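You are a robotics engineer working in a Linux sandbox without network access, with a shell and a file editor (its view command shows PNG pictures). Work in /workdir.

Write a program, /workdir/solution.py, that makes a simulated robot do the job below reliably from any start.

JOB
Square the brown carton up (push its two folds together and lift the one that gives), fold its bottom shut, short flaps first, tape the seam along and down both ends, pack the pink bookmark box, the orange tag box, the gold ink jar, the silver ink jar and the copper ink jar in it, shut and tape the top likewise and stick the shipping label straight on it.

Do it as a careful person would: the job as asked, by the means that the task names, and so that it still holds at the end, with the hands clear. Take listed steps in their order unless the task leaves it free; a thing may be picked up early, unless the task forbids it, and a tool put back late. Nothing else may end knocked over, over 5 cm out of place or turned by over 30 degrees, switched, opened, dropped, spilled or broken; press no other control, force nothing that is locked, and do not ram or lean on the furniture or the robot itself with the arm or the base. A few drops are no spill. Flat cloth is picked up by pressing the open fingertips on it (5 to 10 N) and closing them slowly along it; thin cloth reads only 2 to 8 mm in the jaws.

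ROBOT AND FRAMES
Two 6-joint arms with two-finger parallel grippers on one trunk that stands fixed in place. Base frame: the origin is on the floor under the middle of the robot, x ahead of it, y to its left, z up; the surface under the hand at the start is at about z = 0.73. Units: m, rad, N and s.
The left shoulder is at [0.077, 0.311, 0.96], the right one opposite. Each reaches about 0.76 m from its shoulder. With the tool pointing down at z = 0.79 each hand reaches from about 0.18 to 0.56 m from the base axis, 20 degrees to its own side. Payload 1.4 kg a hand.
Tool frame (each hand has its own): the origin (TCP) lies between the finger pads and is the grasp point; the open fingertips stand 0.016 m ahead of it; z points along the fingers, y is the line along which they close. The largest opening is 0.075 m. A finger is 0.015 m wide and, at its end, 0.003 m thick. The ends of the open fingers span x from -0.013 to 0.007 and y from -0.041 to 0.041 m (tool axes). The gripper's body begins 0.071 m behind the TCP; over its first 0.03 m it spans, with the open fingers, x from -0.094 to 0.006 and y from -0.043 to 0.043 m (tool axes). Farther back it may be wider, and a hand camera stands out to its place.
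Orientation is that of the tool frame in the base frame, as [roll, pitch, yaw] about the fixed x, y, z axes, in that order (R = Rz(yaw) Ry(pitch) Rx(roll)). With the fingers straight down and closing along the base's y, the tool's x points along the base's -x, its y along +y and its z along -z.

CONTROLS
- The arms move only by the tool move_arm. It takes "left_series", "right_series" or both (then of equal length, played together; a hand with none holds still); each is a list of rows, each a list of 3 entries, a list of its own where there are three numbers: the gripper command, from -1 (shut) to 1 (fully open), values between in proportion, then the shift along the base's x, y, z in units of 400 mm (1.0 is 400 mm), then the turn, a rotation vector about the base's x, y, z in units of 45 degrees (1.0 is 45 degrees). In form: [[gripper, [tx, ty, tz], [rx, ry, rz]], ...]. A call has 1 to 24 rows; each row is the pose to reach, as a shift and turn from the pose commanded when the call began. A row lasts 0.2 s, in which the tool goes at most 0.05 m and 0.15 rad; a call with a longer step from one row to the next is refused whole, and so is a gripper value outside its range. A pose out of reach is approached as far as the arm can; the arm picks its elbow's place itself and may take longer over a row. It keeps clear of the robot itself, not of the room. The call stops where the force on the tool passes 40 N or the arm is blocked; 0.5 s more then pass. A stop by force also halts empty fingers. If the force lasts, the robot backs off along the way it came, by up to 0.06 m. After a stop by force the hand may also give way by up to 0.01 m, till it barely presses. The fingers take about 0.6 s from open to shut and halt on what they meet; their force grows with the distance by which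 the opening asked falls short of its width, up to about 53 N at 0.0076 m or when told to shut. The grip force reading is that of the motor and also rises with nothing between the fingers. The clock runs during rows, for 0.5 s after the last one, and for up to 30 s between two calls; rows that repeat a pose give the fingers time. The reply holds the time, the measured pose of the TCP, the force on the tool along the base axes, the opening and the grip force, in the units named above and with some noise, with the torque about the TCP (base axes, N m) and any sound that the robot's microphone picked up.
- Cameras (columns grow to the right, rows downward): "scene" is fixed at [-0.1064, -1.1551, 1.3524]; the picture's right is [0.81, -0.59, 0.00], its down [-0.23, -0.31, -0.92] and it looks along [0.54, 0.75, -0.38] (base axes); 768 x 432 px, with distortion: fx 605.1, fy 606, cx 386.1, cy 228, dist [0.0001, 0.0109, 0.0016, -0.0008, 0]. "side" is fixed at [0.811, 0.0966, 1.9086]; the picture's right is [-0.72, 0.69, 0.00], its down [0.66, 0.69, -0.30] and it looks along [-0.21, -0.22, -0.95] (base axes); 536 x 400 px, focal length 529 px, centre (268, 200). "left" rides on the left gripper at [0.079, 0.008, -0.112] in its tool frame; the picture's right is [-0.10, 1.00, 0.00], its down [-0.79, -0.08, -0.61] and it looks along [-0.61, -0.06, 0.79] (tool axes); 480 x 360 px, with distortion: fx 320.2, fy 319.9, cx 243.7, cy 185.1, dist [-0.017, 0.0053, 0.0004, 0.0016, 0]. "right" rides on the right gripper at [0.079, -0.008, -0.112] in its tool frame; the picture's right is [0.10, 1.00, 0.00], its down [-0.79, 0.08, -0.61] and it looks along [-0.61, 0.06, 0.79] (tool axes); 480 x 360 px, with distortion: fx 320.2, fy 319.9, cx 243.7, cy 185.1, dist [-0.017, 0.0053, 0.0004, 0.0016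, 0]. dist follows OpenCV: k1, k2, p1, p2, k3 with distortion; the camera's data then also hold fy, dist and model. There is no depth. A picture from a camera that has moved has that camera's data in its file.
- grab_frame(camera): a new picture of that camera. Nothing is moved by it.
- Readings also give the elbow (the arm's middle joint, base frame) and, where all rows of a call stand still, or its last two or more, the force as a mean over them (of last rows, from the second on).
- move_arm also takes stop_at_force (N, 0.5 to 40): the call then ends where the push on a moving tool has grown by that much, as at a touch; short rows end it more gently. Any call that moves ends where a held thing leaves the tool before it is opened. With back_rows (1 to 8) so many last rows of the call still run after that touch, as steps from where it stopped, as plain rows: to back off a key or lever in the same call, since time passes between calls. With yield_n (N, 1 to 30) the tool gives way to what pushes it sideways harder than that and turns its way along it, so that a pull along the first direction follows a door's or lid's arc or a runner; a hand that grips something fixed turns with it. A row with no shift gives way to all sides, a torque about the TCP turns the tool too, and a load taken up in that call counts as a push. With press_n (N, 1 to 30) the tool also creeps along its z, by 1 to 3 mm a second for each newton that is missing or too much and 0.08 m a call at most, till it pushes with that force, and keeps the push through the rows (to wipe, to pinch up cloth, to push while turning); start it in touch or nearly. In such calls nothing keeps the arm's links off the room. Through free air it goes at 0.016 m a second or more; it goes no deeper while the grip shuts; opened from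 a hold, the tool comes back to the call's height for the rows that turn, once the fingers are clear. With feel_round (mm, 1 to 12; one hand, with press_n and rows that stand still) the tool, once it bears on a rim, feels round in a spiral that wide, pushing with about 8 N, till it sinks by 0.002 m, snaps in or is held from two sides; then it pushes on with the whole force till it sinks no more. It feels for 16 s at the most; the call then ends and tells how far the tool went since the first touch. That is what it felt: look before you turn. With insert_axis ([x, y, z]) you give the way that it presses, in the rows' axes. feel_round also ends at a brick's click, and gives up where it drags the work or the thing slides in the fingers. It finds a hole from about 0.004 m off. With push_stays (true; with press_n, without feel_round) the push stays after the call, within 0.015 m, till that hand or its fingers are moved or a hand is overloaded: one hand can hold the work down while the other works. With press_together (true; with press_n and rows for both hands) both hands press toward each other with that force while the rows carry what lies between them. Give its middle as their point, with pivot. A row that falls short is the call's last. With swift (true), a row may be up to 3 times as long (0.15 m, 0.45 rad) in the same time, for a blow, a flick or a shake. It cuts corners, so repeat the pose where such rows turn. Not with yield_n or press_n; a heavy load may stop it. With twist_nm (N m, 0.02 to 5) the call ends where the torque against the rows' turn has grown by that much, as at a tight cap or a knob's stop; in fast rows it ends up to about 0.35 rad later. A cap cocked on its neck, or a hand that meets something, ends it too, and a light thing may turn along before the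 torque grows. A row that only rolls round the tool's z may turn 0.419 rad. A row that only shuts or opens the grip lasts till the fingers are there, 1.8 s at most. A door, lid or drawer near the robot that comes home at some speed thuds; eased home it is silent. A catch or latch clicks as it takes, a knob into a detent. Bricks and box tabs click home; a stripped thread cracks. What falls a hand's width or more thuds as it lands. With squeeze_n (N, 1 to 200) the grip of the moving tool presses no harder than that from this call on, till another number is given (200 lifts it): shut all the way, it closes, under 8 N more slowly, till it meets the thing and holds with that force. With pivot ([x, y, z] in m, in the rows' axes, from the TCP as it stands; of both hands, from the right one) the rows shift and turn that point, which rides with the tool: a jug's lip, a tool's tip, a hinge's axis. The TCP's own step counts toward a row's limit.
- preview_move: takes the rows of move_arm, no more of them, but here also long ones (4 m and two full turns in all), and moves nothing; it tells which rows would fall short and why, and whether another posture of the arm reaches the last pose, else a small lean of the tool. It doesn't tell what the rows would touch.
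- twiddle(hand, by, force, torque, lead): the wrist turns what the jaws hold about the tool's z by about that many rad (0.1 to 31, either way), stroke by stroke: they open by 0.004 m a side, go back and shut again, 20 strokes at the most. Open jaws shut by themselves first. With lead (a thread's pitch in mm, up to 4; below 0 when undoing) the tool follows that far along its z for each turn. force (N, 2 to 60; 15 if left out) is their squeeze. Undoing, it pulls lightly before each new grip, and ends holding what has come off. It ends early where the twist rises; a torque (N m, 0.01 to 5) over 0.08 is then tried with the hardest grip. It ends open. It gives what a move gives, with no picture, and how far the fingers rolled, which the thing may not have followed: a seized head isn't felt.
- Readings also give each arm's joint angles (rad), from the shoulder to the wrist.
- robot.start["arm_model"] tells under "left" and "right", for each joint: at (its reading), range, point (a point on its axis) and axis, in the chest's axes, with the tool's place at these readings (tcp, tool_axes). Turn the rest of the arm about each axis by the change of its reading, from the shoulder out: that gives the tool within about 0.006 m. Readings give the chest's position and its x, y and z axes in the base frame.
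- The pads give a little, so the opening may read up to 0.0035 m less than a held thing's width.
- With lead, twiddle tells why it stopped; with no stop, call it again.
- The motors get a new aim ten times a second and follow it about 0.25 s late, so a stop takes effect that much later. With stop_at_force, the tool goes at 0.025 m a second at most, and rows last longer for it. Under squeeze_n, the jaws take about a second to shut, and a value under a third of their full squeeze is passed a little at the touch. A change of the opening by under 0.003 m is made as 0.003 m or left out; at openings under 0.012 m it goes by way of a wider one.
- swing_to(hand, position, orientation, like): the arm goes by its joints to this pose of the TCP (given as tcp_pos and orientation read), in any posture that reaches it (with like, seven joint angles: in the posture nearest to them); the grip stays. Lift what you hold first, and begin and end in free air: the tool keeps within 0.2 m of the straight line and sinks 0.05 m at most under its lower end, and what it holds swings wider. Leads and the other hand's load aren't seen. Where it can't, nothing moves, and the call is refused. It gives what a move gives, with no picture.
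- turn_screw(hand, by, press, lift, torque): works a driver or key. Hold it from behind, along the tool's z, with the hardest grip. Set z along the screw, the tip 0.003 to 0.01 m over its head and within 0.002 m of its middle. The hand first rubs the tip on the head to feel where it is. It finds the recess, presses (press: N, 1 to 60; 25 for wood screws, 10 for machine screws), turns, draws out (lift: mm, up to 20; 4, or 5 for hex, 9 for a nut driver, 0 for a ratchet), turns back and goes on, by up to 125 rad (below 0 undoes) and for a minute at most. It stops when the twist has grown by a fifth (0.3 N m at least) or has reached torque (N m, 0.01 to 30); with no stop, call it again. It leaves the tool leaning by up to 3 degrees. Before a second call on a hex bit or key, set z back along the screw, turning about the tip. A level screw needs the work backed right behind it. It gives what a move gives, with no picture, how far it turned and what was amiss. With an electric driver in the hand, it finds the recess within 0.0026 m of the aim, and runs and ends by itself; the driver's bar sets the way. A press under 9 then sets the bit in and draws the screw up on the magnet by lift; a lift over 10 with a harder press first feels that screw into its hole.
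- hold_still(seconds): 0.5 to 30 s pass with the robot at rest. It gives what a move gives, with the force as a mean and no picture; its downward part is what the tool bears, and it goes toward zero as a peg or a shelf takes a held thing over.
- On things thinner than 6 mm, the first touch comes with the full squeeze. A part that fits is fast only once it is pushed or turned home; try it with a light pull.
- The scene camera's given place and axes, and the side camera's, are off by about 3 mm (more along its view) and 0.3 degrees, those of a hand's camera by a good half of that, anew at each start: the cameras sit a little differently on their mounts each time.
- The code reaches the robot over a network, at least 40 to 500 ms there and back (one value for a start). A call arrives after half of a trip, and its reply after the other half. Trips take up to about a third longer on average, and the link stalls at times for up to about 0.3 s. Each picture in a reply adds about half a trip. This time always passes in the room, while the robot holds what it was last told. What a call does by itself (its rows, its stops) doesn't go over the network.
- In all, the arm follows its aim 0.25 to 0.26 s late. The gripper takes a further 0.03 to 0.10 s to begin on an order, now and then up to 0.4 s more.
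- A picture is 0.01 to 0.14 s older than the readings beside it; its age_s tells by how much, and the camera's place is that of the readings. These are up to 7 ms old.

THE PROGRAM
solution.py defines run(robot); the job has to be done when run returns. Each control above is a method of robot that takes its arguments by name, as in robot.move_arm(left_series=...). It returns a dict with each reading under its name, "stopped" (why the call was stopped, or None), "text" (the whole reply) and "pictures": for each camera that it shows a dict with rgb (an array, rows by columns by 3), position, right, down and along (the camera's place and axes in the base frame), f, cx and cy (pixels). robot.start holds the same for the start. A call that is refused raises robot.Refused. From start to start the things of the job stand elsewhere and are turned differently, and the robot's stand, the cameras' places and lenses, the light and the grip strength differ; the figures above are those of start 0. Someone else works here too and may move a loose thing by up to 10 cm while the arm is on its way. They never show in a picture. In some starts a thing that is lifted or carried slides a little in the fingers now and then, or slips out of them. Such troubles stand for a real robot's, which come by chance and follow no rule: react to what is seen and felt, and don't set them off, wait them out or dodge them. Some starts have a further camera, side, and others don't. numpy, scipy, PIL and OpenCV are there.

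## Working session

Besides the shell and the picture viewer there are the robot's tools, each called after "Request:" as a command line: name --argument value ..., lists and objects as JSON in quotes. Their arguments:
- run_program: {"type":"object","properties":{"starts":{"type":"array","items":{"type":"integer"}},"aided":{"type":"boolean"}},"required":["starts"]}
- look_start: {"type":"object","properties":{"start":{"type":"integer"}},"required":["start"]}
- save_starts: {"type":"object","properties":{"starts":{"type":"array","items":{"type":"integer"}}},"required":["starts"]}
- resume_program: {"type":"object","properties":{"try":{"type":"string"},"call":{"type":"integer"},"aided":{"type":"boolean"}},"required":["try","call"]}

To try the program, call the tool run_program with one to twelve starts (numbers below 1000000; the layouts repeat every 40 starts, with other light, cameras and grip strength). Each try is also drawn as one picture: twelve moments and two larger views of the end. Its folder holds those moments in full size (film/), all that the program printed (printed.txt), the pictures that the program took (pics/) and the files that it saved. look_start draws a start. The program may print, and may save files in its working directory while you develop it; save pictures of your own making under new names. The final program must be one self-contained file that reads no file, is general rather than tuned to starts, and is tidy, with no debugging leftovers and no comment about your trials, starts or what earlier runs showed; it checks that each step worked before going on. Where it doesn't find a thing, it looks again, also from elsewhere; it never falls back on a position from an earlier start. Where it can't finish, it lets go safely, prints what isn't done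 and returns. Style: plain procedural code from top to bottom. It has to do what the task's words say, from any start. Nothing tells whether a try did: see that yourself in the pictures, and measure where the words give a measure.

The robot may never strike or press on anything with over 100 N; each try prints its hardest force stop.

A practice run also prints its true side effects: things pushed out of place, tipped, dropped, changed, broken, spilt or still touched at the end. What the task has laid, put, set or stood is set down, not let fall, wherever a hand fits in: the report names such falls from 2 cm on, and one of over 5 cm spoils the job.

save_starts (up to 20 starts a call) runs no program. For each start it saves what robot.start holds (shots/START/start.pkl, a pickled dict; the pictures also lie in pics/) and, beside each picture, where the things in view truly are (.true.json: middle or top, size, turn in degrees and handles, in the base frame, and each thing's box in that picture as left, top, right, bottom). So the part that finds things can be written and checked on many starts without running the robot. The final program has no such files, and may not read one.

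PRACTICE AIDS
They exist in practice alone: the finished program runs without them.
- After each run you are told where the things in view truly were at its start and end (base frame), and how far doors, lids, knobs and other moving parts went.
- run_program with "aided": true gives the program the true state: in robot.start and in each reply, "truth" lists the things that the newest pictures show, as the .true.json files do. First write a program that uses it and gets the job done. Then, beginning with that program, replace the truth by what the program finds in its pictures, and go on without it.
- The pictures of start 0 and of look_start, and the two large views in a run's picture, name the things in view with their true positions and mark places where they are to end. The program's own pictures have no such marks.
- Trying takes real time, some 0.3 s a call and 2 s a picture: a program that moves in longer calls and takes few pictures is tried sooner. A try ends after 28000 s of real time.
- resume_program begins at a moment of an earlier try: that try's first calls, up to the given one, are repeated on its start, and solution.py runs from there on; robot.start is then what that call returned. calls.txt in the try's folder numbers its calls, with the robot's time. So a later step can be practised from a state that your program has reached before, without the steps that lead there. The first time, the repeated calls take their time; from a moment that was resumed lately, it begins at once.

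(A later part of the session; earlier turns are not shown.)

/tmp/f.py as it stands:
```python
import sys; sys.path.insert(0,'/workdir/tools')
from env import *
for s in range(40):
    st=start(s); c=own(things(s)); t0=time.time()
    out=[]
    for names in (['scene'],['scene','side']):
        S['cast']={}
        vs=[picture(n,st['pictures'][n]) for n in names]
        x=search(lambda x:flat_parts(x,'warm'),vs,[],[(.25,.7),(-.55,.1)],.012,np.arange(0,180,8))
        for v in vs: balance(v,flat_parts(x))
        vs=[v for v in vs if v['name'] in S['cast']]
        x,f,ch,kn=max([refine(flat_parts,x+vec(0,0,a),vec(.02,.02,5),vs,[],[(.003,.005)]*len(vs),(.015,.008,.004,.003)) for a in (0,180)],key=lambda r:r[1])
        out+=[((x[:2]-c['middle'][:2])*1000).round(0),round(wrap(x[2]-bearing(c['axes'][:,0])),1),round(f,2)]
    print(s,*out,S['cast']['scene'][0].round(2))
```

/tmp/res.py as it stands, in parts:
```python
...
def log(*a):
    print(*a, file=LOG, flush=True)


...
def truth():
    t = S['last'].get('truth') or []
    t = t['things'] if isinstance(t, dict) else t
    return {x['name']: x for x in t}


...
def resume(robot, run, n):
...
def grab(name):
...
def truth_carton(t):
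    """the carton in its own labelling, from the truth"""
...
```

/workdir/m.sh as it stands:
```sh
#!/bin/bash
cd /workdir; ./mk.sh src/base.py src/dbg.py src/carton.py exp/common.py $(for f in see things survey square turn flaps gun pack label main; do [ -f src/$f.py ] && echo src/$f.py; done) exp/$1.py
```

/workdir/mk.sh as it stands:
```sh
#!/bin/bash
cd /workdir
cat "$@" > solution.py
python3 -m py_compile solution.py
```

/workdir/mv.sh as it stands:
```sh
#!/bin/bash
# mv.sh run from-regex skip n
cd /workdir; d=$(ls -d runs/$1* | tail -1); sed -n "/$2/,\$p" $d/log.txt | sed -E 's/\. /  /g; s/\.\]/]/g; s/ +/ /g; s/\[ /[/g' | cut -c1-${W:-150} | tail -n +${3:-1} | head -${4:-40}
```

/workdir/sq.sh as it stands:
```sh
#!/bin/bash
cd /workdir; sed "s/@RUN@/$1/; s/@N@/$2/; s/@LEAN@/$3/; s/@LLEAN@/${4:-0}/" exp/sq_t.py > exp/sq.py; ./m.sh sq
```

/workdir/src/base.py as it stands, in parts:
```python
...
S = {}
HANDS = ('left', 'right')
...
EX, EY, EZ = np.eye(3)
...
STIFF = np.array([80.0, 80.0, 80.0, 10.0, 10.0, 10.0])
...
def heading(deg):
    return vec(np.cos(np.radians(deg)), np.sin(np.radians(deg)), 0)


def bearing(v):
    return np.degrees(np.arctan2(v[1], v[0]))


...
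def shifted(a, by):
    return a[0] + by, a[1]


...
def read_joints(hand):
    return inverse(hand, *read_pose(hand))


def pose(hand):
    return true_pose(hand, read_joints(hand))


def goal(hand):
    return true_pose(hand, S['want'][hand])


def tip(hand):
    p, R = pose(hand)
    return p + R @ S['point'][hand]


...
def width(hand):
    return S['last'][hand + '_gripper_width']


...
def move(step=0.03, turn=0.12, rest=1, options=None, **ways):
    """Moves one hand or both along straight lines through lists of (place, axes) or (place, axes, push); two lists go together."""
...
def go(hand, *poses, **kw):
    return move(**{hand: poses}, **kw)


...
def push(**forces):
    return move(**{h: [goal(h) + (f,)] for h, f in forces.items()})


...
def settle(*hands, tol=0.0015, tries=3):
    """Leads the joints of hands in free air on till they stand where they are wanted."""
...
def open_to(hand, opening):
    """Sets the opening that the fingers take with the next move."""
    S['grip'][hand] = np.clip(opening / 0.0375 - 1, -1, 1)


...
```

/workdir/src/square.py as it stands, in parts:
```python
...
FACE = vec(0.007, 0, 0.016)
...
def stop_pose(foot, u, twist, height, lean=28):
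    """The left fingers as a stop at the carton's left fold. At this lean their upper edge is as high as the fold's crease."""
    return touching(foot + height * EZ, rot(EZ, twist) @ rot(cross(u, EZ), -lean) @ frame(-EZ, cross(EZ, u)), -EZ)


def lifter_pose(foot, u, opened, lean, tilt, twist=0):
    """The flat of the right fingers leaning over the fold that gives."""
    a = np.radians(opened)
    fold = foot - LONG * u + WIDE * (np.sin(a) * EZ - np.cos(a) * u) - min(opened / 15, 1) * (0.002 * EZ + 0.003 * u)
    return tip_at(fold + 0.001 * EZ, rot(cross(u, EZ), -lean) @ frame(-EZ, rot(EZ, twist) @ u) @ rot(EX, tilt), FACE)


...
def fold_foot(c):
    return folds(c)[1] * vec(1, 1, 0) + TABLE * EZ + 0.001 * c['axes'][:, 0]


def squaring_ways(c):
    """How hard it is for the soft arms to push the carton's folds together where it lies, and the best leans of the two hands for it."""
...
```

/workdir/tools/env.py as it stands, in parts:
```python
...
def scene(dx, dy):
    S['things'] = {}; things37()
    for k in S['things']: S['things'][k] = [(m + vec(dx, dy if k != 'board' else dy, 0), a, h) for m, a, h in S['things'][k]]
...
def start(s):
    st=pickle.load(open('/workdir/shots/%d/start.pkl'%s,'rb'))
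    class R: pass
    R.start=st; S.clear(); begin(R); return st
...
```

```bash
cd /workdir && cat > exp/sq_t.py <<'E'


def run(robot):
    resume(robot, '@RUN@', @N@)
    c = S['carton']
    u = c['axes'][:, 0]
    foot = fold_foot(c) + 0.012 * u
    S['point']['right'] = FACE
    cost, twist, (spin, rtwist) = squaring_ways(c)
    for LEAN, rtwist, lean, w in @LEAN@:
        open_to("left", w)
        def lifter(by, l=LEAN):
            return shifted(lifter_pose(foot, u, 0, l, spin, rtwist), by)
        move(left=[stop_pose(foot + 0.006 * u, u, twist, 0.008, lean) + (0 * u,)], right=[lifter(0.009 * EZ - 0.03 * u)], step=0.015)
        settle(*HANDS, tries=2)
        move(left=[stop_pose(foot + 0.003 * u, u, twist, -0.002, lean) + (-3 * EZ,)], right=[lifter(0.001 * EZ - 0.026 * u)], step=0.003)
        push(left=-8 * EZ)
        go('right', lifter(0.001 * EZ), step=0.003)
        push(left=-4 * u - 8 * EZ, right=7 * u)
        bias = u * ((tip('right') - goal('right')[0] - goal('right')[1] @ FACE) @ u)
        go('right', lifter(0.012 * EZ + bias), step=0.005)
        out = []
        for f in range(14, 33, 2):
            move(left=[goal('left') + (-0.8 * f * u - 10 * EZ,)], right=[goal('right') + (f * u,)], rest=3)
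            t = truth_carton(truth())
            tq = (S['aim']['right'] - read_joints('right')) * STIFF
            out.append('%d:%.1f/%.0f/%.1f' % (f, np.hypot(tq[3], tq[4]), np.degrees(np.arcsin(-pose('right')[1][:, 2] @ u)), t['opened']))
            if t['opened'] > 2.4 or S['last']['stopped']:
                break
        log('TRY', LEAN, rtwist, lean, w, ' '.join(out[-4:]), 'tilt %.1f' % np.degrees(t['axes'][2, 0]), 'leftlean %.0f' % np.degrees(np.arcsin(-pose('left')[1][:, 2] @ u)), S['last']['stopped'] and 'STOP')
        push(left=-4 * u - 6 * EZ, right=6 * u)
        go('right', lifter(0.001 * EZ + bias), step=0.005)
        push(left=0 * u, right=0 * u)
        go('right', lifter(0.005 * EZ - 0.02 * u + bias), step=0.005)
        t = truth_carton(truth())
        log('   rest %.1f' % t['opened'])
        if t['opened'] > 2.1:
            return
        foot = fold_foot(t) + 0.008 * u + (fold_foot(c) - fold_foot(S.setdefault('t0', truth_carton({x['name']: x for x in (robot.start['truth']['things'] if isinstance(robot.start['truth'], dict) else robot.start['truth'])}))))
        u = heading(bearing(t['axes'][:, 0]))
E
./sq.sh 089_start130 93 "((14,0,28,0),(10,0,18,0),(10,0,28,0),(6,0,18,0),(6,0,28,0),(6,15,28,0))"
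```

```text
(no output)
```

Request:
resume_program --try "089_start130" --call 93 --aided true

```text
start 130: the program ran to its end; ended at 436 s after 126 calls; force stops 0; side effects: order tray is still touched; picture: runs/090_start130/film.png
truly, at the start (base frame, m): brown carton middle [0.409, -0.17, 0.732], turned -84.0 degrees; pink bookmark box middle [0.343, 0.115, 0.746], turned -91.0 degrees; brown carton inside top [0.365, -0.174, 0.808], turned -84.0 degrees; orange tag box middle [0.428, 0.114, 0.75], turned -91.0 degrees; gold ink jar middle [0.507, 0.176, 0.754], turned -91.0 degrees; silver ink jar middle [0.506, 0.112, 0.754], turned -91.0 degrees; copper ink jar middle [0.505, 0.048, 0.754], turned -91.0 degrees; shipping label middle [0.64, 0.039, 0.805], turned -92.0 degrees; brown carton left bottom flap middle [0.321, -0.143, 0.738], turned to 0.0 degrees (shut 90.0, open 0.0); brown carton front bottom flap middle [0.321, -0.179, 0.732], turned to 0.0 degrees (shut 90.0, open 0.0); brown carton left wall middle [0.406, -0.135, 0.738], turned to 2.0 degrees (shut 90.0, open 0.0); brown carton back bottom flap middle [0.335, -0.328, 0.741], turned to 0.0 degrees (shut 90.0, open 0.0); brown carton back wall middle [0.424, -0.319, 0.741], turned to 178.0 degrees (shut 90.0, open 0.0); brown carton left top flap middle [0.49, -0.127, 0.738], turned to 0.0 degrees (shut 90.0, open 0.0); brown carton front top flap middle [0.498, -0.161, 0.732], turned to 0.0 degrees (shut 90.0, open 0.0); brown carton right bottom flap middle [0.343, -0.362, 0.734], turned to -0.0 degrees (shut 90.0, open 0.0)
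truly, at the end (base frame, m): pink bookmark box middle [0.323, 0.157, 0.746], turned -100.0 degrees; brown carton inside top [0.334, -0.071, 0.808], turned -100.0 degrees; orange tag box middle [0.407, 0.14, 0.75], turned -100.0 degrees; gold ink jar middle [0.494, 0.188, 0.754], turned -100.0 degrees; silver ink jar middle [0.482, 0.121, 0.754], turned -100.0 degrees; copper ink jar middle [0.474, 0.045, 0.754], turned -96.0 degrees; shipping label middle [0.64, 0.039, 0.805], turned -92.0 degrees; brown carton left wall middle [0.384, -0.044, 0.738], turned to 2.0 degrees (shut 90.0, open 0.0); order tray middle [0.4, 0.13, 0.735], turned -100.0 degrees; brown carton right wall middle [0.346, -0.261, 0.734], turned to 2.0 degrees (shut 90.0, open 0.0); brown carton left top flap middle [0.467, -0.059, 0.738], turned to 0.0 degrees (shut 90.0, open 0.0); brown carton left bottom flap middle [0.3, -0.03, 0.738], turned to 0.3 degrees (shut 90.0, open 0.0); brown carton right bottom flap middle [0.263, -0.247, 0.734], turned to -0.0 degrees (shut 90.0, open 0.0); brown carton right top flap middle [0.43, -0.276, 0.734], turned to -0.0 degrees (shut 90.0, open 0.0); brown carton back wall middle [0.352, -0.227, 0.741], turned to 178.0 degrees (shut 90.0, open 0.0); brown carton front top flap middle [0.465, -0.094, 0.732], turned to -0.0 degrees (shut 90.0, open 0.0)
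truly, parts that move: brown carton left bottom flap turns from 90 (shut) to 0 (open) degrees: 0 at the start, 0 to 0.4 on the way, 0.3 at the end; brown carton front bottom flap turns from 90 (shut) to 0 (open) degrees: 0 at the start, 0 to 0 on the way, 0 at the end; brown carton left wall turns from 90 (shut) to 0 (open) degrees: 2 at the start, 2 to 5.9 on the way, 2 at the end; brown carton back bottom flap turns from 90 (shut) to 0 (open) degrees: 0 at the start, 0 to 0 on the way, 0 at the end; brown carton back wall turns from 90 (shut) to 0 (open) degrees: 178 at the start, 174.1 to 178 on the way, 178 at the end; brown carton left top flap turns from 90 (shut) to 0 (open) degrees: 0 at the start, 0 to 0 on the way, 0 at the end; brown carton front top flap turns from 90 (shut) to 0 (open) degrees: 0 at the start, 0 to 0 on the way, -0 at the end; brown carton right bottom flap turns from 90 (shut) to 0 (open) degrees: -0 at the start, -0 to -0 on the way, -0 at the end
```

```bash
cd /workdir && grep -h "^TRY\|rest " $(ls -d runs/09* | tail -1)/log.txt
```

```text
TRY 14 0 28 0 24:4.2/12/2.0 26:4.6/11/2.0 28:4.9/11/2.0 30:0.0/13/2.0 tilt -1.9 leftlean 30 STOP
   rest 2.0
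TRY 10 0 18 0 24:4.0/8/2.0 26:4.3/8/2.0 28:4.7/8/2.0 30:0.0/9/2.0 tilt -1.8 leftlean 20 STOP
   rest 2.0
TRY 10 0 28 0 24:4.0/8/2.0 26:4.4/8/2.0 28:4.7/8/2.0 30:0.0/9/2.0 tilt -1.5 leftlean 28 STOP
   rest 2.0
TRY 6 0 18 0 24:3.9/5/2.0 26:4.3/5/2.0 28:4.7/4/2.0 30:0.0/6/2.1 tilt -1.4 leftlean 20 STOP
   rest 2.0
TRY 6 0 28 0 24:3.9/3/2.0 26:4.2/3/2.0 28:4.6/3/2.0 30:0.0/4/5.9 tilt 0.1 leftlean 28 STOP
   rest 2.0
TRY 6 15 28 0 26:4.1/4/2.0 28:4.5/3/2.0 30:4.8/3/2.0 32:0.0/4/5.8 tilt -0.1 leftlean 28 STOP
   rest 2.0
```

```bash
cd /workdir && cat > exp/sq_t.py <<'E'


def run(robot):
    resume(robot, '@RUN@', @N@)
    c = S['carton']
    u = c['axes'][:, 0]
    foot = fold_foot(c) - 0.01 * u
    S['point']['right'] = FACE
    cost, twist, (spin, rtwist) = squaring_ways(c)
    for LEAN, rtwist, lean, w in @LEAN@:
        open_to("left", w)
        def lifter(by, l=LEAN):
            return shifted(lifter_pose(foot, u, 0, l, spin, rtwist), by)
        move(left=[stop_pose(foot + 0.024 * u, u, twist, 0.002 + w / 2, lean) + (0 * u,)], right=[lifter(0.006 * EZ - 0.03 * u)], step=0.015)
        settle(*HANDS, tries=1)
        go('left', stop_pose(foot, u, twist, 0.001 + w / 3, lean), step=0.004)
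        move(left=[stop_pose(foot, u, twist, -0.002, lean) + (-3 * EZ,)], right=[lifter(0.001 * EZ - 0.026 * u)], step=0.003)
        push(left=-8 * EZ)
        go('right', lifter(0.001 * EZ), step=0.003)
        push(left=-4 * u - 8 * EZ, right=7 * u)
        bias = u * ((tip('right') - goal('right')[0] - goal('right')[1] @ FACE) @ u)
        go('right', lifter(0.012 * EZ + bias), step=0.005)
        out = []
        for f in range(18, 29, 2):
            move(left=[goal('left') + (-0.8 * f * u - 10 * EZ,)], right=[goal('right') + (f * u,)], rest=4)
            t = truth_carton(truth())
            tq = (S['aim']['right'] - read_joints('right')) * STIFF
            out.append('%d:%.1f/%.1f/%.1f' % (f, np.hypot(tq[3], tq[4]), np.degrees(np.arcsin(-pose('right')[1][:, 0] @ EZ)), t['opened']))
            if t['opened'] > 2.4 or S['last']['stopped']:
                break
        log('TRY', LEAN, rtwist, lean, w, width('left'), ' '.join(out[-3:]), 'tilt %.1f' % np.degrees(t['axes'][2, 0]), 'leftlean %.0f z %.1f' % (np.degrees(np.arcsin(-pose('left')[1][:, 2] @ u)), 1000 * tip('left')[2]), S['last']['stopped'] and 'STOP')
        push(left=-4 * u - 6 * EZ, right=6 * u)
        go('right', lifter(0.001 * EZ + bias), step=0.005)
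        push(left=0 * u, right=0 * u)
        go('right', lifter(0.005 * EZ - 0.02 * u + bias), step=0.005)
        if truth_carton(truth())['opened'] > 2.1:
            return
E
./sq.sh 089_start130 93 "((6,0,28,0),(4,0,28,0),(2,0,28,0),(0,0,28,0),(4,0,36,0),(4,0,28,0.004),(4,0,28,0.007))"
```

```text
(no output)
```

Request:
resume_program --try "089_start130" --call 93 --aided true

```text
start 130: the program ran to its end; ended at 468 s after 125 calls; force stops 0; side effects: order tray was pushed out of place; carton left is still touched; picture: runs/091_start130/film.png
truly, at the start (base frame, m): brown carton middle [0.409, -0.17, 0.732], turned -84.0 degrees; pink bookmark box middle [0.343, 0.115, 0.746], turned -91.0 degrees; brown carton inside top [0.365, -0.174, 0.808], turned -84.0 degrees; orange tag box middle [0.428, 0.114, 0.75], turned -91.0 degrees; gold ink jar middle [0.507, 0.176, 0.754], turned -91.0 degrees; silver ink jar middle [0.506, 0.112, 0.754], turned -91.0 degrees; copper ink jar middle [0.505, 0.048, 0.754], turned -91.0 degrees; shipping label middle [0.64, 0.039, 0.805], turned -92.0 degrees; brown carton left bottom flap middle [0.321, -0.143, 0.738], turned to 0.0 degrees (shut 90.0, open 0.0); brown carton front bottom flap middle [0.321, -0.179, 0.732], turned to 0.0 degrees (shut 90.0, open 0.0); brown carton left wall middle [0.406, -0.135, 0.738], turned to 2.0 degrees (shut 90.0, open 0.0); brown carton back bottom flap middle [0.335, -0.328, 0.741], turned to 0.0 degrees (shut 90.0, open 0.0); brown carton back wall middle [0.424, -0.319, 0.741], turned to 178.0 degrees (shut 90.0, open 0.0); brown carton left top flap middle [0.49, -0.127, 0.738], turned to 0.0 degrees (shut 90.0, open 0.0); brown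 carton front top flap middle [0.498, -0.161, 0.732], turned to 0.0 degrees (shut 90.0, open 0.0); brown carton right bottom flap middle [0.343, -0.362, 0.734], turned to -0.0 degrees (shut 90.0, open 0.0)
truly, at the end (base frame, m): pink bookmark box middle [0.335, 0.192, 0.746], turned -107.0 degrees; brown carton inside top [0.33, -0.077, 0.808], turned -109.0 degrees; orange tag box middle [0.416, 0.179, 0.75], turned -107.0 degrees; gold ink jar middle [0.511, 0.207, 0.754], turned -108.0 degrees; silver ink jar middle [0.492, 0.146, 0.754], turned -108.0 degrees; copper ink jar middle [0.481, 0.076, 0.754], turned -99.0 degrees; shipping label middle [0.64, 0.039, 0.805], turned -92.0 degrees; brown carton left wall middle [0.384, -0.058, 0.738], turned to 2.0 degrees (shut 90.0, open 0.0); brown carton left bottom flap middle [0.303, -0.031, 0.738], turned to 0.1 degrees (shut 90.0, open 0.0); brown carton left top flap middle [0.464, -0.085, 0.738], turned to 0.0 degrees (shut 90.0, open 0.0); brown carton right top flap middle [0.394, -0.294, 0.735], turned to 0.3 degrees (shut 90.0, open 0.0); brown carton front bottom flap middle [0.289, -0.063, 0.732], turned to 0.2 degrees (shut 90.0, open 0.0); brown carton right wall middle [0.314, -0.267, 0.734], turned to 2.0 degrees (shut 90.0, open 0.0); brown carton front top flap middle [0.457, -0.12, 0.732], turned to 0.3 degrees (shut 90.0, open 0.0); brown carton back top flap middle [0.409, -0.262, 0.741], turned to 0.1 degrees (shut 90.0, open 0.0); brown carton back wall middle [0.325, -0.233, 0.741], turned to 178.0 degrees (shut 90.0, open 0.0)
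truly, parts that move: brown carton left bottom flap turns from 90 (shut) to 0 (open) degrees: 0 at the start, 0 to 0.4 on the way, 0.1 at the end; brown carton front bottom flap turns from 90 (shut) to 0 (open) degrees: 0 at the start, 0 to 0.2 on the way, 0.2 at the end; brown carton left wall turns from 90 (shut) to 0 (open) degrees: 2 at the start, 2 to 2 on the way, 2 at the end; brown carton back bottom flap turns from 90 (shut) to 0 (open) degrees: 0 at the start, 0 to 0.1 on the way, 0.1 at the end; brown carton back wall turns from 90 (shut) to 0 (open) degrees: 178 at the start, 178 to 178 on the way, 178 at the end; brown carton left top flap turns from 90 (shut) to 0 (open) degrees: 0 at the start, 0 to 0 on the way, 0 at the end; brown carton front top flap turns from 90 (shut) to 0 (open) degrees: 0 at the start, 0 to 0.4 on the way, 0.3 at the end; brown carton right bottom flap turns from 90 (shut) to 0 (open) degrees: -0 at the start, -0 to -0 on the way, -0 at the end
```

```bash
cd /workdir && grep -h "^TRY\|rest " $(ls -d runs/09* | tail -1)/log.txt
```

```text
TRY 6 0 28 0 0.0 24:4.2/4.7/2.0 26:4.6/4.6/2.0 28:4.9/4.5/2.0 tilt -2.0 leftlean 27 z 732.0 None
TRY 4 0 28 0 0.0 24:4.4/1.8/2.0 26:4.8/1.7/2.0 28:5.1/1.7/2.0 tilt -1.5 leftlean 26 z 731.3 None
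TRY 2 0 28 0 0.0 24:4.5/0.0/2.0 26:4.8/-0.1/2.0 28:5.2/-0.2/2.0 tilt -1.7 leftlean 26 z 731.1 None
TRY 0 0 28 0 0.0 24:4.5/-1.8/2.0 26:4.8/-1.9/2.0 28:5.2/-2.1/2.0 tilt -1.7 leftlean 26 z 731.3 None
TRY 4 0 36 0 0.0 24:1.7/-13.4/2.0 26:1.7/-15.6/2.0 28:1.7/-17.7/2.0 tilt -5.1 leftlean 46 z 753.4 None
TRY 4 0 28 0.004 0.0041 24:0.2/-19.7/2.0 26:0.3/-21.7/2.0 28:0.3/-23.8/2.0 tilt 0.0 leftlean 40 z 743.8 None
TRY 4 0 28 0.007 0.0072 24:0.2/-21.6/2.0 26:0.2/-23.7/2.0 28:0.3/-25.7/2.0 tilt -0.1 leftlean 39 z 743.1 None
```

```bash
cd /workdir && grep -n "TRY" -B8 runs/091_start130/log.txt | head -12 | cut -c1-120; cat > exp/sq.py <<'E'


def run(robot):
    resume(robot, '091_start130', 106)
    for h in HANDS:
        cv2.imwrite('/workdir/v/%s.png' % h, grab(h)['rgb'][..., ::-1])
    cv2.imwrite('/workdir/v/scene.png', grab('scene')['rgb'][..., ::-1])
E
./m.sh sq
```

```text
18-  #104 l [395. -23. 732.] e [10. -1.  3.] F [ 0. 20. 14.] w0.0/46 
19-  #104 r [ 322. -376.  742.] e [-4.  6. -1.] F [ -3. -22.  -2.] w0.0/41 
20-  #105 l [395. -23. 732.] e [10. -2.  3.] F [-1. 22. 14.] w0.0/46 
21-  #105 r [ 322. -375.  743.] e [-4.  7.  0.] F [ -3. -25.  -0.] w0.0/41 
22-  #106 l [395. -24. 732.] e [11. -2.  3.] F [-1. 23. 14.] w0.0/45 
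23-  #106 r [ 322. -374.  743.] e [-4.  7.  0.] F [ -5. -26.  -0.] w0.0/41 
24-  #107 l [395. -24. 732.] e [11. -2.  3.] F [ 0. 26. 15.] w0.0/46 
25-  #107 r [ 322. -374.  744.] e [-4.  8.  1.] F [ -5. -28.  -1.] w0.0/40 
26:TRY 6 0 28 0 0.0 24:4.2/4.7/2.0 26:4.6/4.6/2.0 28:4.9/4.5/2.0 tilt -2.0 leftlean 27 z 732.0 None
--
48-  #122 l [390. -18. 731.] e [5. 4. 2.] F [-1. 21. 12.] w0.0/47 
49-  #122 r [ 316. -369.  741.] e [-11.   9.  -2.] F [ -4. -25.  -1.] w0.0/41 
```

Request:
resume_program --try "091_start130" --call 106 --aided true

```text
start 130: the program ran to its end; ended at 241 s after 3 calls; force stops 0; side effects: carton back is still touched; order tray is still touched; ink copper is still touched; picture: runs/092_start130/film.png
truly, at the start (base frame, m): brown carton middle [0.409, -0.17, 0.732], turned -84.0 degrees; pink bookmark box middle [0.343, 0.115, 0.746], turned -91.0 degrees; brown carton inside top [0.365, -0.174, 0.808], turned -84.0 degrees; orange tag box middle [0.428, 0.114, 0.75], turned -91.0 degrees; gold ink jar middle [0.507, 0.176, 0.754], turned -91.0 degrees; silver ink jar middle [0.506, 0.112, 0.754], turned -91.0 degrees; copper ink jar middle [0.505, 0.048, 0.754], turned -91.0 degrees; shipping label middle [0.64, 0.039, 0.805], turned -92.0 degrees; brown carton left bottom flap middle [0.321, -0.143, 0.738], turned to 0.0 degrees (shut 90.0, open 0.0); brown carton front bottom flap middle [0.321, -0.179, 0.732], turned to 0.0 degrees (shut 90.0, open 0.0); brown carton left wall middle [0.406, -0.135, 0.738], turned to 2.0 degrees (shut 90.0, open 0.0); brown carton back bottom flap middle [0.335, -0.328, 0.741], turned to 0.0 degrees (shut 90.0, open 0.0); brown carton back wall middle [0.424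, -0.319, 0.741], turned to 178.0 degrees (shut 90.0, open 0.0); brown carton left top flap middle [0.49, -0.127, 0.738], turned to 0.0 degrees (shut 90.0, open 0.0); brown carton front top flap middle [0.498, -0.161, 0.732], turned to 0.0 degrees (shut 90.0, open 0.0); brown carton right bottom flap middle [0.343, -0.362, 0.734], turned to -0.0 degrees (shut 90.0, open 0.0)
truly, at the end (base frame, m): pink bookmark box middle [0.314, 0.1, 0.746], turned -99.0 degrees; brown carton inside top [0.327, -0.111, 0.813], turned -99.0 degrees; orange tag box middle [0.398, 0.087, 0.75], turned -99.0 degrees; gold ink jar middle [0.485, 0.138, 0.754], turned -99.0 degrees; silver ink jar middle [0.475, 0.075, 0.754], turned -99.0 degrees; copper ink jar middle [0.468, 0.008, 0.754], turned -99.0 degrees; shipping label middle [0.64, 0.039, 0.805], turned -92.0 degrees; brown carton right wall middle [0.341, -0.304, 0.745], turned to 2.0 degrees (shut 90.0, open 0.0); brown carton left wall middle [0.376, -0.086, 0.741], turned to 2.0 degrees (shut 90.0, open 0.0); order tray middle [0.393, 0.088, 0.735], turned -99.0 degrees; brown carton left top flap middle [0.46, -0.1, 0.741], turned to 0.0 degrees (shut 90.0, open 0.0); brown carton right bottom flap middle [0.257, -0.29, 0.745], turned to -0.0 degrees (shut 90.0, open 0.0); brown carton back wall middle [0.347, -0.269, 0.751], turned to 178.0 degrees (shut 90.0, open 0.0); brown carton right top flap middle [0.425, -0.317, 0.745], turned to -0.0 degrees (shut 90.0, open 0.0); brown carton left bottom flap middle [0.292, -0.073, 0.741], turned to 0.3 degrees (shut 90.0, open 0.0); brown carton back bottom flap middle [0.259, -0.255, 0.751], turned to 0.0 degrees (shut 90.0, open 0.0)
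truly, parts that move: brown carton left bottom flap turns from 90 (shut) to 0 (open) degrees: 0 at the start, 0 to 0.4 on the way, 0.3 at the end; brown carton front bottom flap turns from 90 (shut) to 0 (open) degrees: 0 at the start, 0 to 0 on the way, 0 at the end; brown carton left wall turns from 90 (shut) to 0 (open) degrees: 2 at the start, 2 to 2 on the way, 2 at the end; brown carton back bottom flap turns from 90 (shut) to 0 (open) degrees: 0 at the start, 0 to 0 on the way, 0 at the end; brown carton back wall turns from 90 (shut) to 0 (open) degrees: 178 at the start, 178 to 178 on the way, 178 at the end; brown carton left top flap turns from 90 (shut) to 0 (open) degrees: 0 at the start, 0 to 0 on the way, 0 at the end; brown carton front top flap turns from 90 (shut) to 0 (open) degrees: 0 at the start, 0 to 0 on the way, 0 at the end; brown carton right bottom flap turns from 90 (shut) to 0 (open) degrees: -0 at the start, -0 to -0 on the way, -0 at the end
```

```bash
cd /workdir && python3 - <<'E'
from PIL import Image
o=Image.new('RGB',(1280,800))
for i,h in enumerate(('left','right')):
    a=Image.open('v/%s.png'%h); o.paste(a.resize((427,320)),(i*427,0)); o.paste(a.crop((205,110,285,170)).resize((640,480),Image.BICUBIC),(i*640,320))
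o.paste(Image.open('v/scene.png').crop((200,150,520,390)).resize((426,320)),(854,0))
o.save('v/a.png')
E
```

```text
(no output)
```

View /workdir/v/a.png

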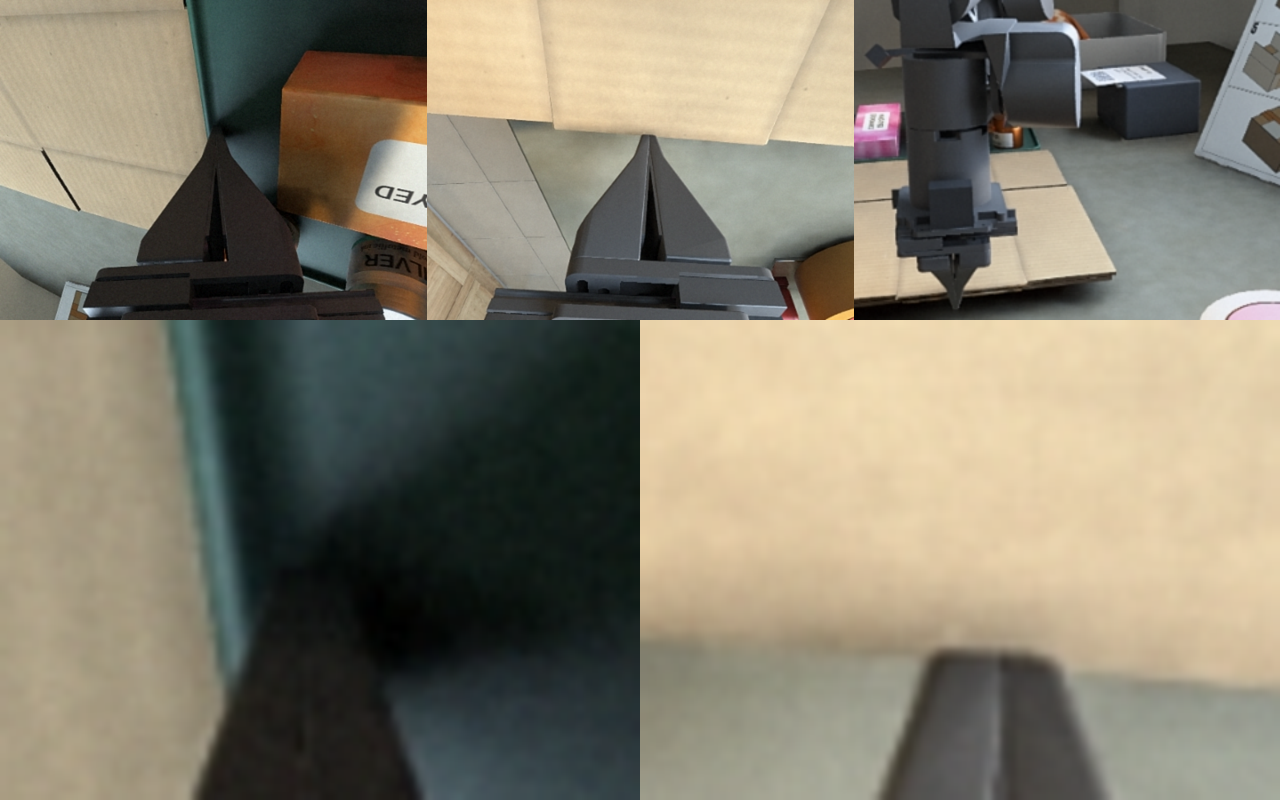

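```bash
cd /workdir && ./mv.sh 089_start130 "^squaring here" 1 75 | grep -v "^travel" | cut -c1-125
```

```text
squaring here 7.5 there 0.4 [0.36 -0.2 85 ]
slide cost 3.8 [0.4138 -0.2487 0.7361] 95 -> [0.36 -0.2 0.7361] 85 [0.36 -0.2 85 ] [1 0 0]
 #56 l [392 -42 766] e [-2 -1 3] F [-3 2 1] w0.0/46 
 #57 r [390 -509 798] e [-44 -50 35] F [0 0 2] w0.0/40 
 #58 r [433 -455 762] e [-0 4 -1] F [-1 1 2] w0.0/41 
 flat [0.4137 -0.2488 95.3039] 0.95 ERR -3 -4 -0
 #61 l [394 -47 744] e [-1 -0 3] F [-3 2 2] w0.0/46 
 #61 r [433 -452 741] e [0 0 0] F [0 -1 3] w0.0/41 
 #62 l [396 -48 745] e [2 -1 3] F [-3 2 1] w0.0/46 
 #63 l [397 -48 737] e [2 -1 2] F [-2 2 2] w0.0/46 
 #63 r [433 -452 736] e [0 -1 2] F [-0 -0 2] w0.0/41 
 #64 l [396 -48 735] e [1 -1 0] F [-2 2 1] w0.0/45 
 #64 r [434 -452 736] e [1 -1 2] F [-5 4 3] w0.0/40 
 #65 l [397 -60 735] e [1 1 0] F [-4 2 2] w0.0/46 
 #65 r [433 -446 734] e [1 -7 -0] F [1 -5 2] w0.0/40 
 #66 l [401 -79 745] e [5 -18 10] F [-2 2 0] w0.0/46 
 #66 r [426 -417 738] e [-6 22 4] F [1 -1 -0] w0.0/41 
 #67 l [388 -66 741] e [-1 -22 6] F [3 -3 -2] w0.0/47 
 #67 r [386 -391 735] e [-16 32 1] F [3 -2 -3] w0.0/41 
 #68 l [380 -50 741] e [-3 -23 6] F [4 -2 -3] w0.0/46 
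 #68 r [357 -375 738] e [-16 31 4] F [2 -1 -2] w0.0/40 
 #69 l [371 -34 741] e [-5 -21 6] F [4 -3 -1] w0.0/46 
 #69 r [329 -361 740] e [-14 29 6] F [2 -1 -2] w0.0/40 
 #70 l [374 -15 738] e [-3 -9 2] F [3 -3 -2] w0.0/46 
 #70 r [337 -388 735] e [-6 8 -0] F [0 0 -2] w0.0/40 
 #71 l [371 6 759] e [-7 -1 -5] F [3 -2 -3] w0.0/46 
 #71 r [341 -409 761] e [-0 0 -2] F [-0 2 -1] w0.0/41 
 flat [0.3694 -0.1885 87.6364] 0.3 ERR -48 8 5
 flat [0.4113 -0.1805 83.6577] 0.92 ERR -6 16 1
squaring here 47.4 there 0.4 [0.36 -0.2 85 ]
slide cost 4.1 [0.4113 -0.1805 0.7361] 84 -> [0.36 -0.2 0.7361] 85 [0.36 -0.2 85 ] [1 0 0]
 #74 l [429 30 759] e [-5 4 -5] F [1 1 1] w0.0/46 
 #75 r [384 -387 761] e [-4 2 -2] F [1 -0 1] w0.0/40 
 flat [0.4101 -0.1832 83.8896] 0.7 ERR -4 5 2
 flat [0.41 -0.184 83.8983] 0.71 ERR -4 4 2
 see #76 0 ['sc'] found 0.59 [411 -183 734] yaw 84 open 1 [0 0 1 2 1 1 2 1] ERR [-2 -5 -2] rot [-0 -0 0] open -1 flaps [0 0 0
 see #77 1 ['sc', 'si'] found 0.85 [411 -184 735] yaw 84 open 1 [0 0 2 1 0 -0 2 1] ERR [-2 -6 -1] rot [-0 -0 -0] open -1 flap
 #78 l [434 22 742] e [-0 2 0] F [-2 3 2] w0.0/46 
 #78 r [385 -382 740] e [-4 2 -1] F [-1 -2 2] w0.0/40 
 #79 l [435 19 744] e [2 -1 2] F [-2 3 1] w0.0/46 
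 #79 r [394 -388 743] e [5 -5 1] F [-1 2 1] w0.0/40 
 #80 l [435 18 737] e [2 -1 2] F [-1 3 1] w0.0/46 
 #80 r [395 -388 737] e [6 -5 2] F [-1 0 2] w0.0/41 
 #81 l [435 16 737] e [2 -2 2] F [-1 3 0] w0.0/46 
 #81 r [388 -383 734] e [-0 -0 -0] F [1 -1 4] w0.0/41 
 #82 l [432 12 736] e [0 6 1] F [-2 5 3] w0.0/46 
 #82 r [389 -373 735] e [-1 -3 -0] F [-1 -3 1] w0.0/41 
 #83 l [430 4 737] e [-2 -2 2] F [-2 6 3] w0.0/46 
 #83 r [389 -367 735] e [-1 3 0] F [1 -5 0] w0.0/40 
 #84 l [419 -1 738] e [6 -0 2] F [4 3 1] w0.0/46 
 #84 r [375 -370 738] e [0 6 3] F [2 -5 -0] w0.0/41 
 #85 l [404 -6 738] e [9 1 3] F [4 3 -2] w0.0/46 
 #85 r [358 -375 739] e [-1 8 4] F [1 -6 -2] w0.0/41 
 #86 l [388 -12 738] e [12 1 3] F [5 4 -1] w0.0/46 
 #86 r [343 -382 740] e [-1 8 5] F [0 -5 -2] w0.0/41 
 #87 l [384 -7 735] e [7 0 -2] F [3 -2 -2] w0.0/46 
 #87 r [345 -392 743] e [2 4 7] F [-1 2 -0] w0.0/40 
 #88 l [374 8 757] e [-4 2 -7] F [1 -3 -2] w0.0/46 
 #88 r [344 -407 765] e [2 3 2] F [-0 1 -2] w0.0/40 
 flat [0.3565 -0.1955 80.8406] 0.9 ERR -22 1 -3
squaring here 0.8 there 0.4 [0.36 -0.2 85 ]
square 0 (0, 15) cost 0.8
 #90 l [388 6 772] e [-1 0 1] F [-4 1 1] w0.0/46 
 #91 r [320 -396 769] e [-4 1 -2] F [-1 -0 0] w0.0/40 
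 flat [0.3545 -0.1951 81.0703] 0.95 ERR -15 2 0
 #94 l [389 2 741] e [0 0 2] F [0 0 1] w0.0/46 
 #94 r [322 -391 740] e [-3 0 -0] F [1 -0 2] w0.0/41 
 #95 l [390 1 739] e [1 -1 -0] F [-2 2 1] w0.0/46 
 #95 r [325 -390 738] e [0 1 -2] F [0 -1 1] w0.0/40 
```

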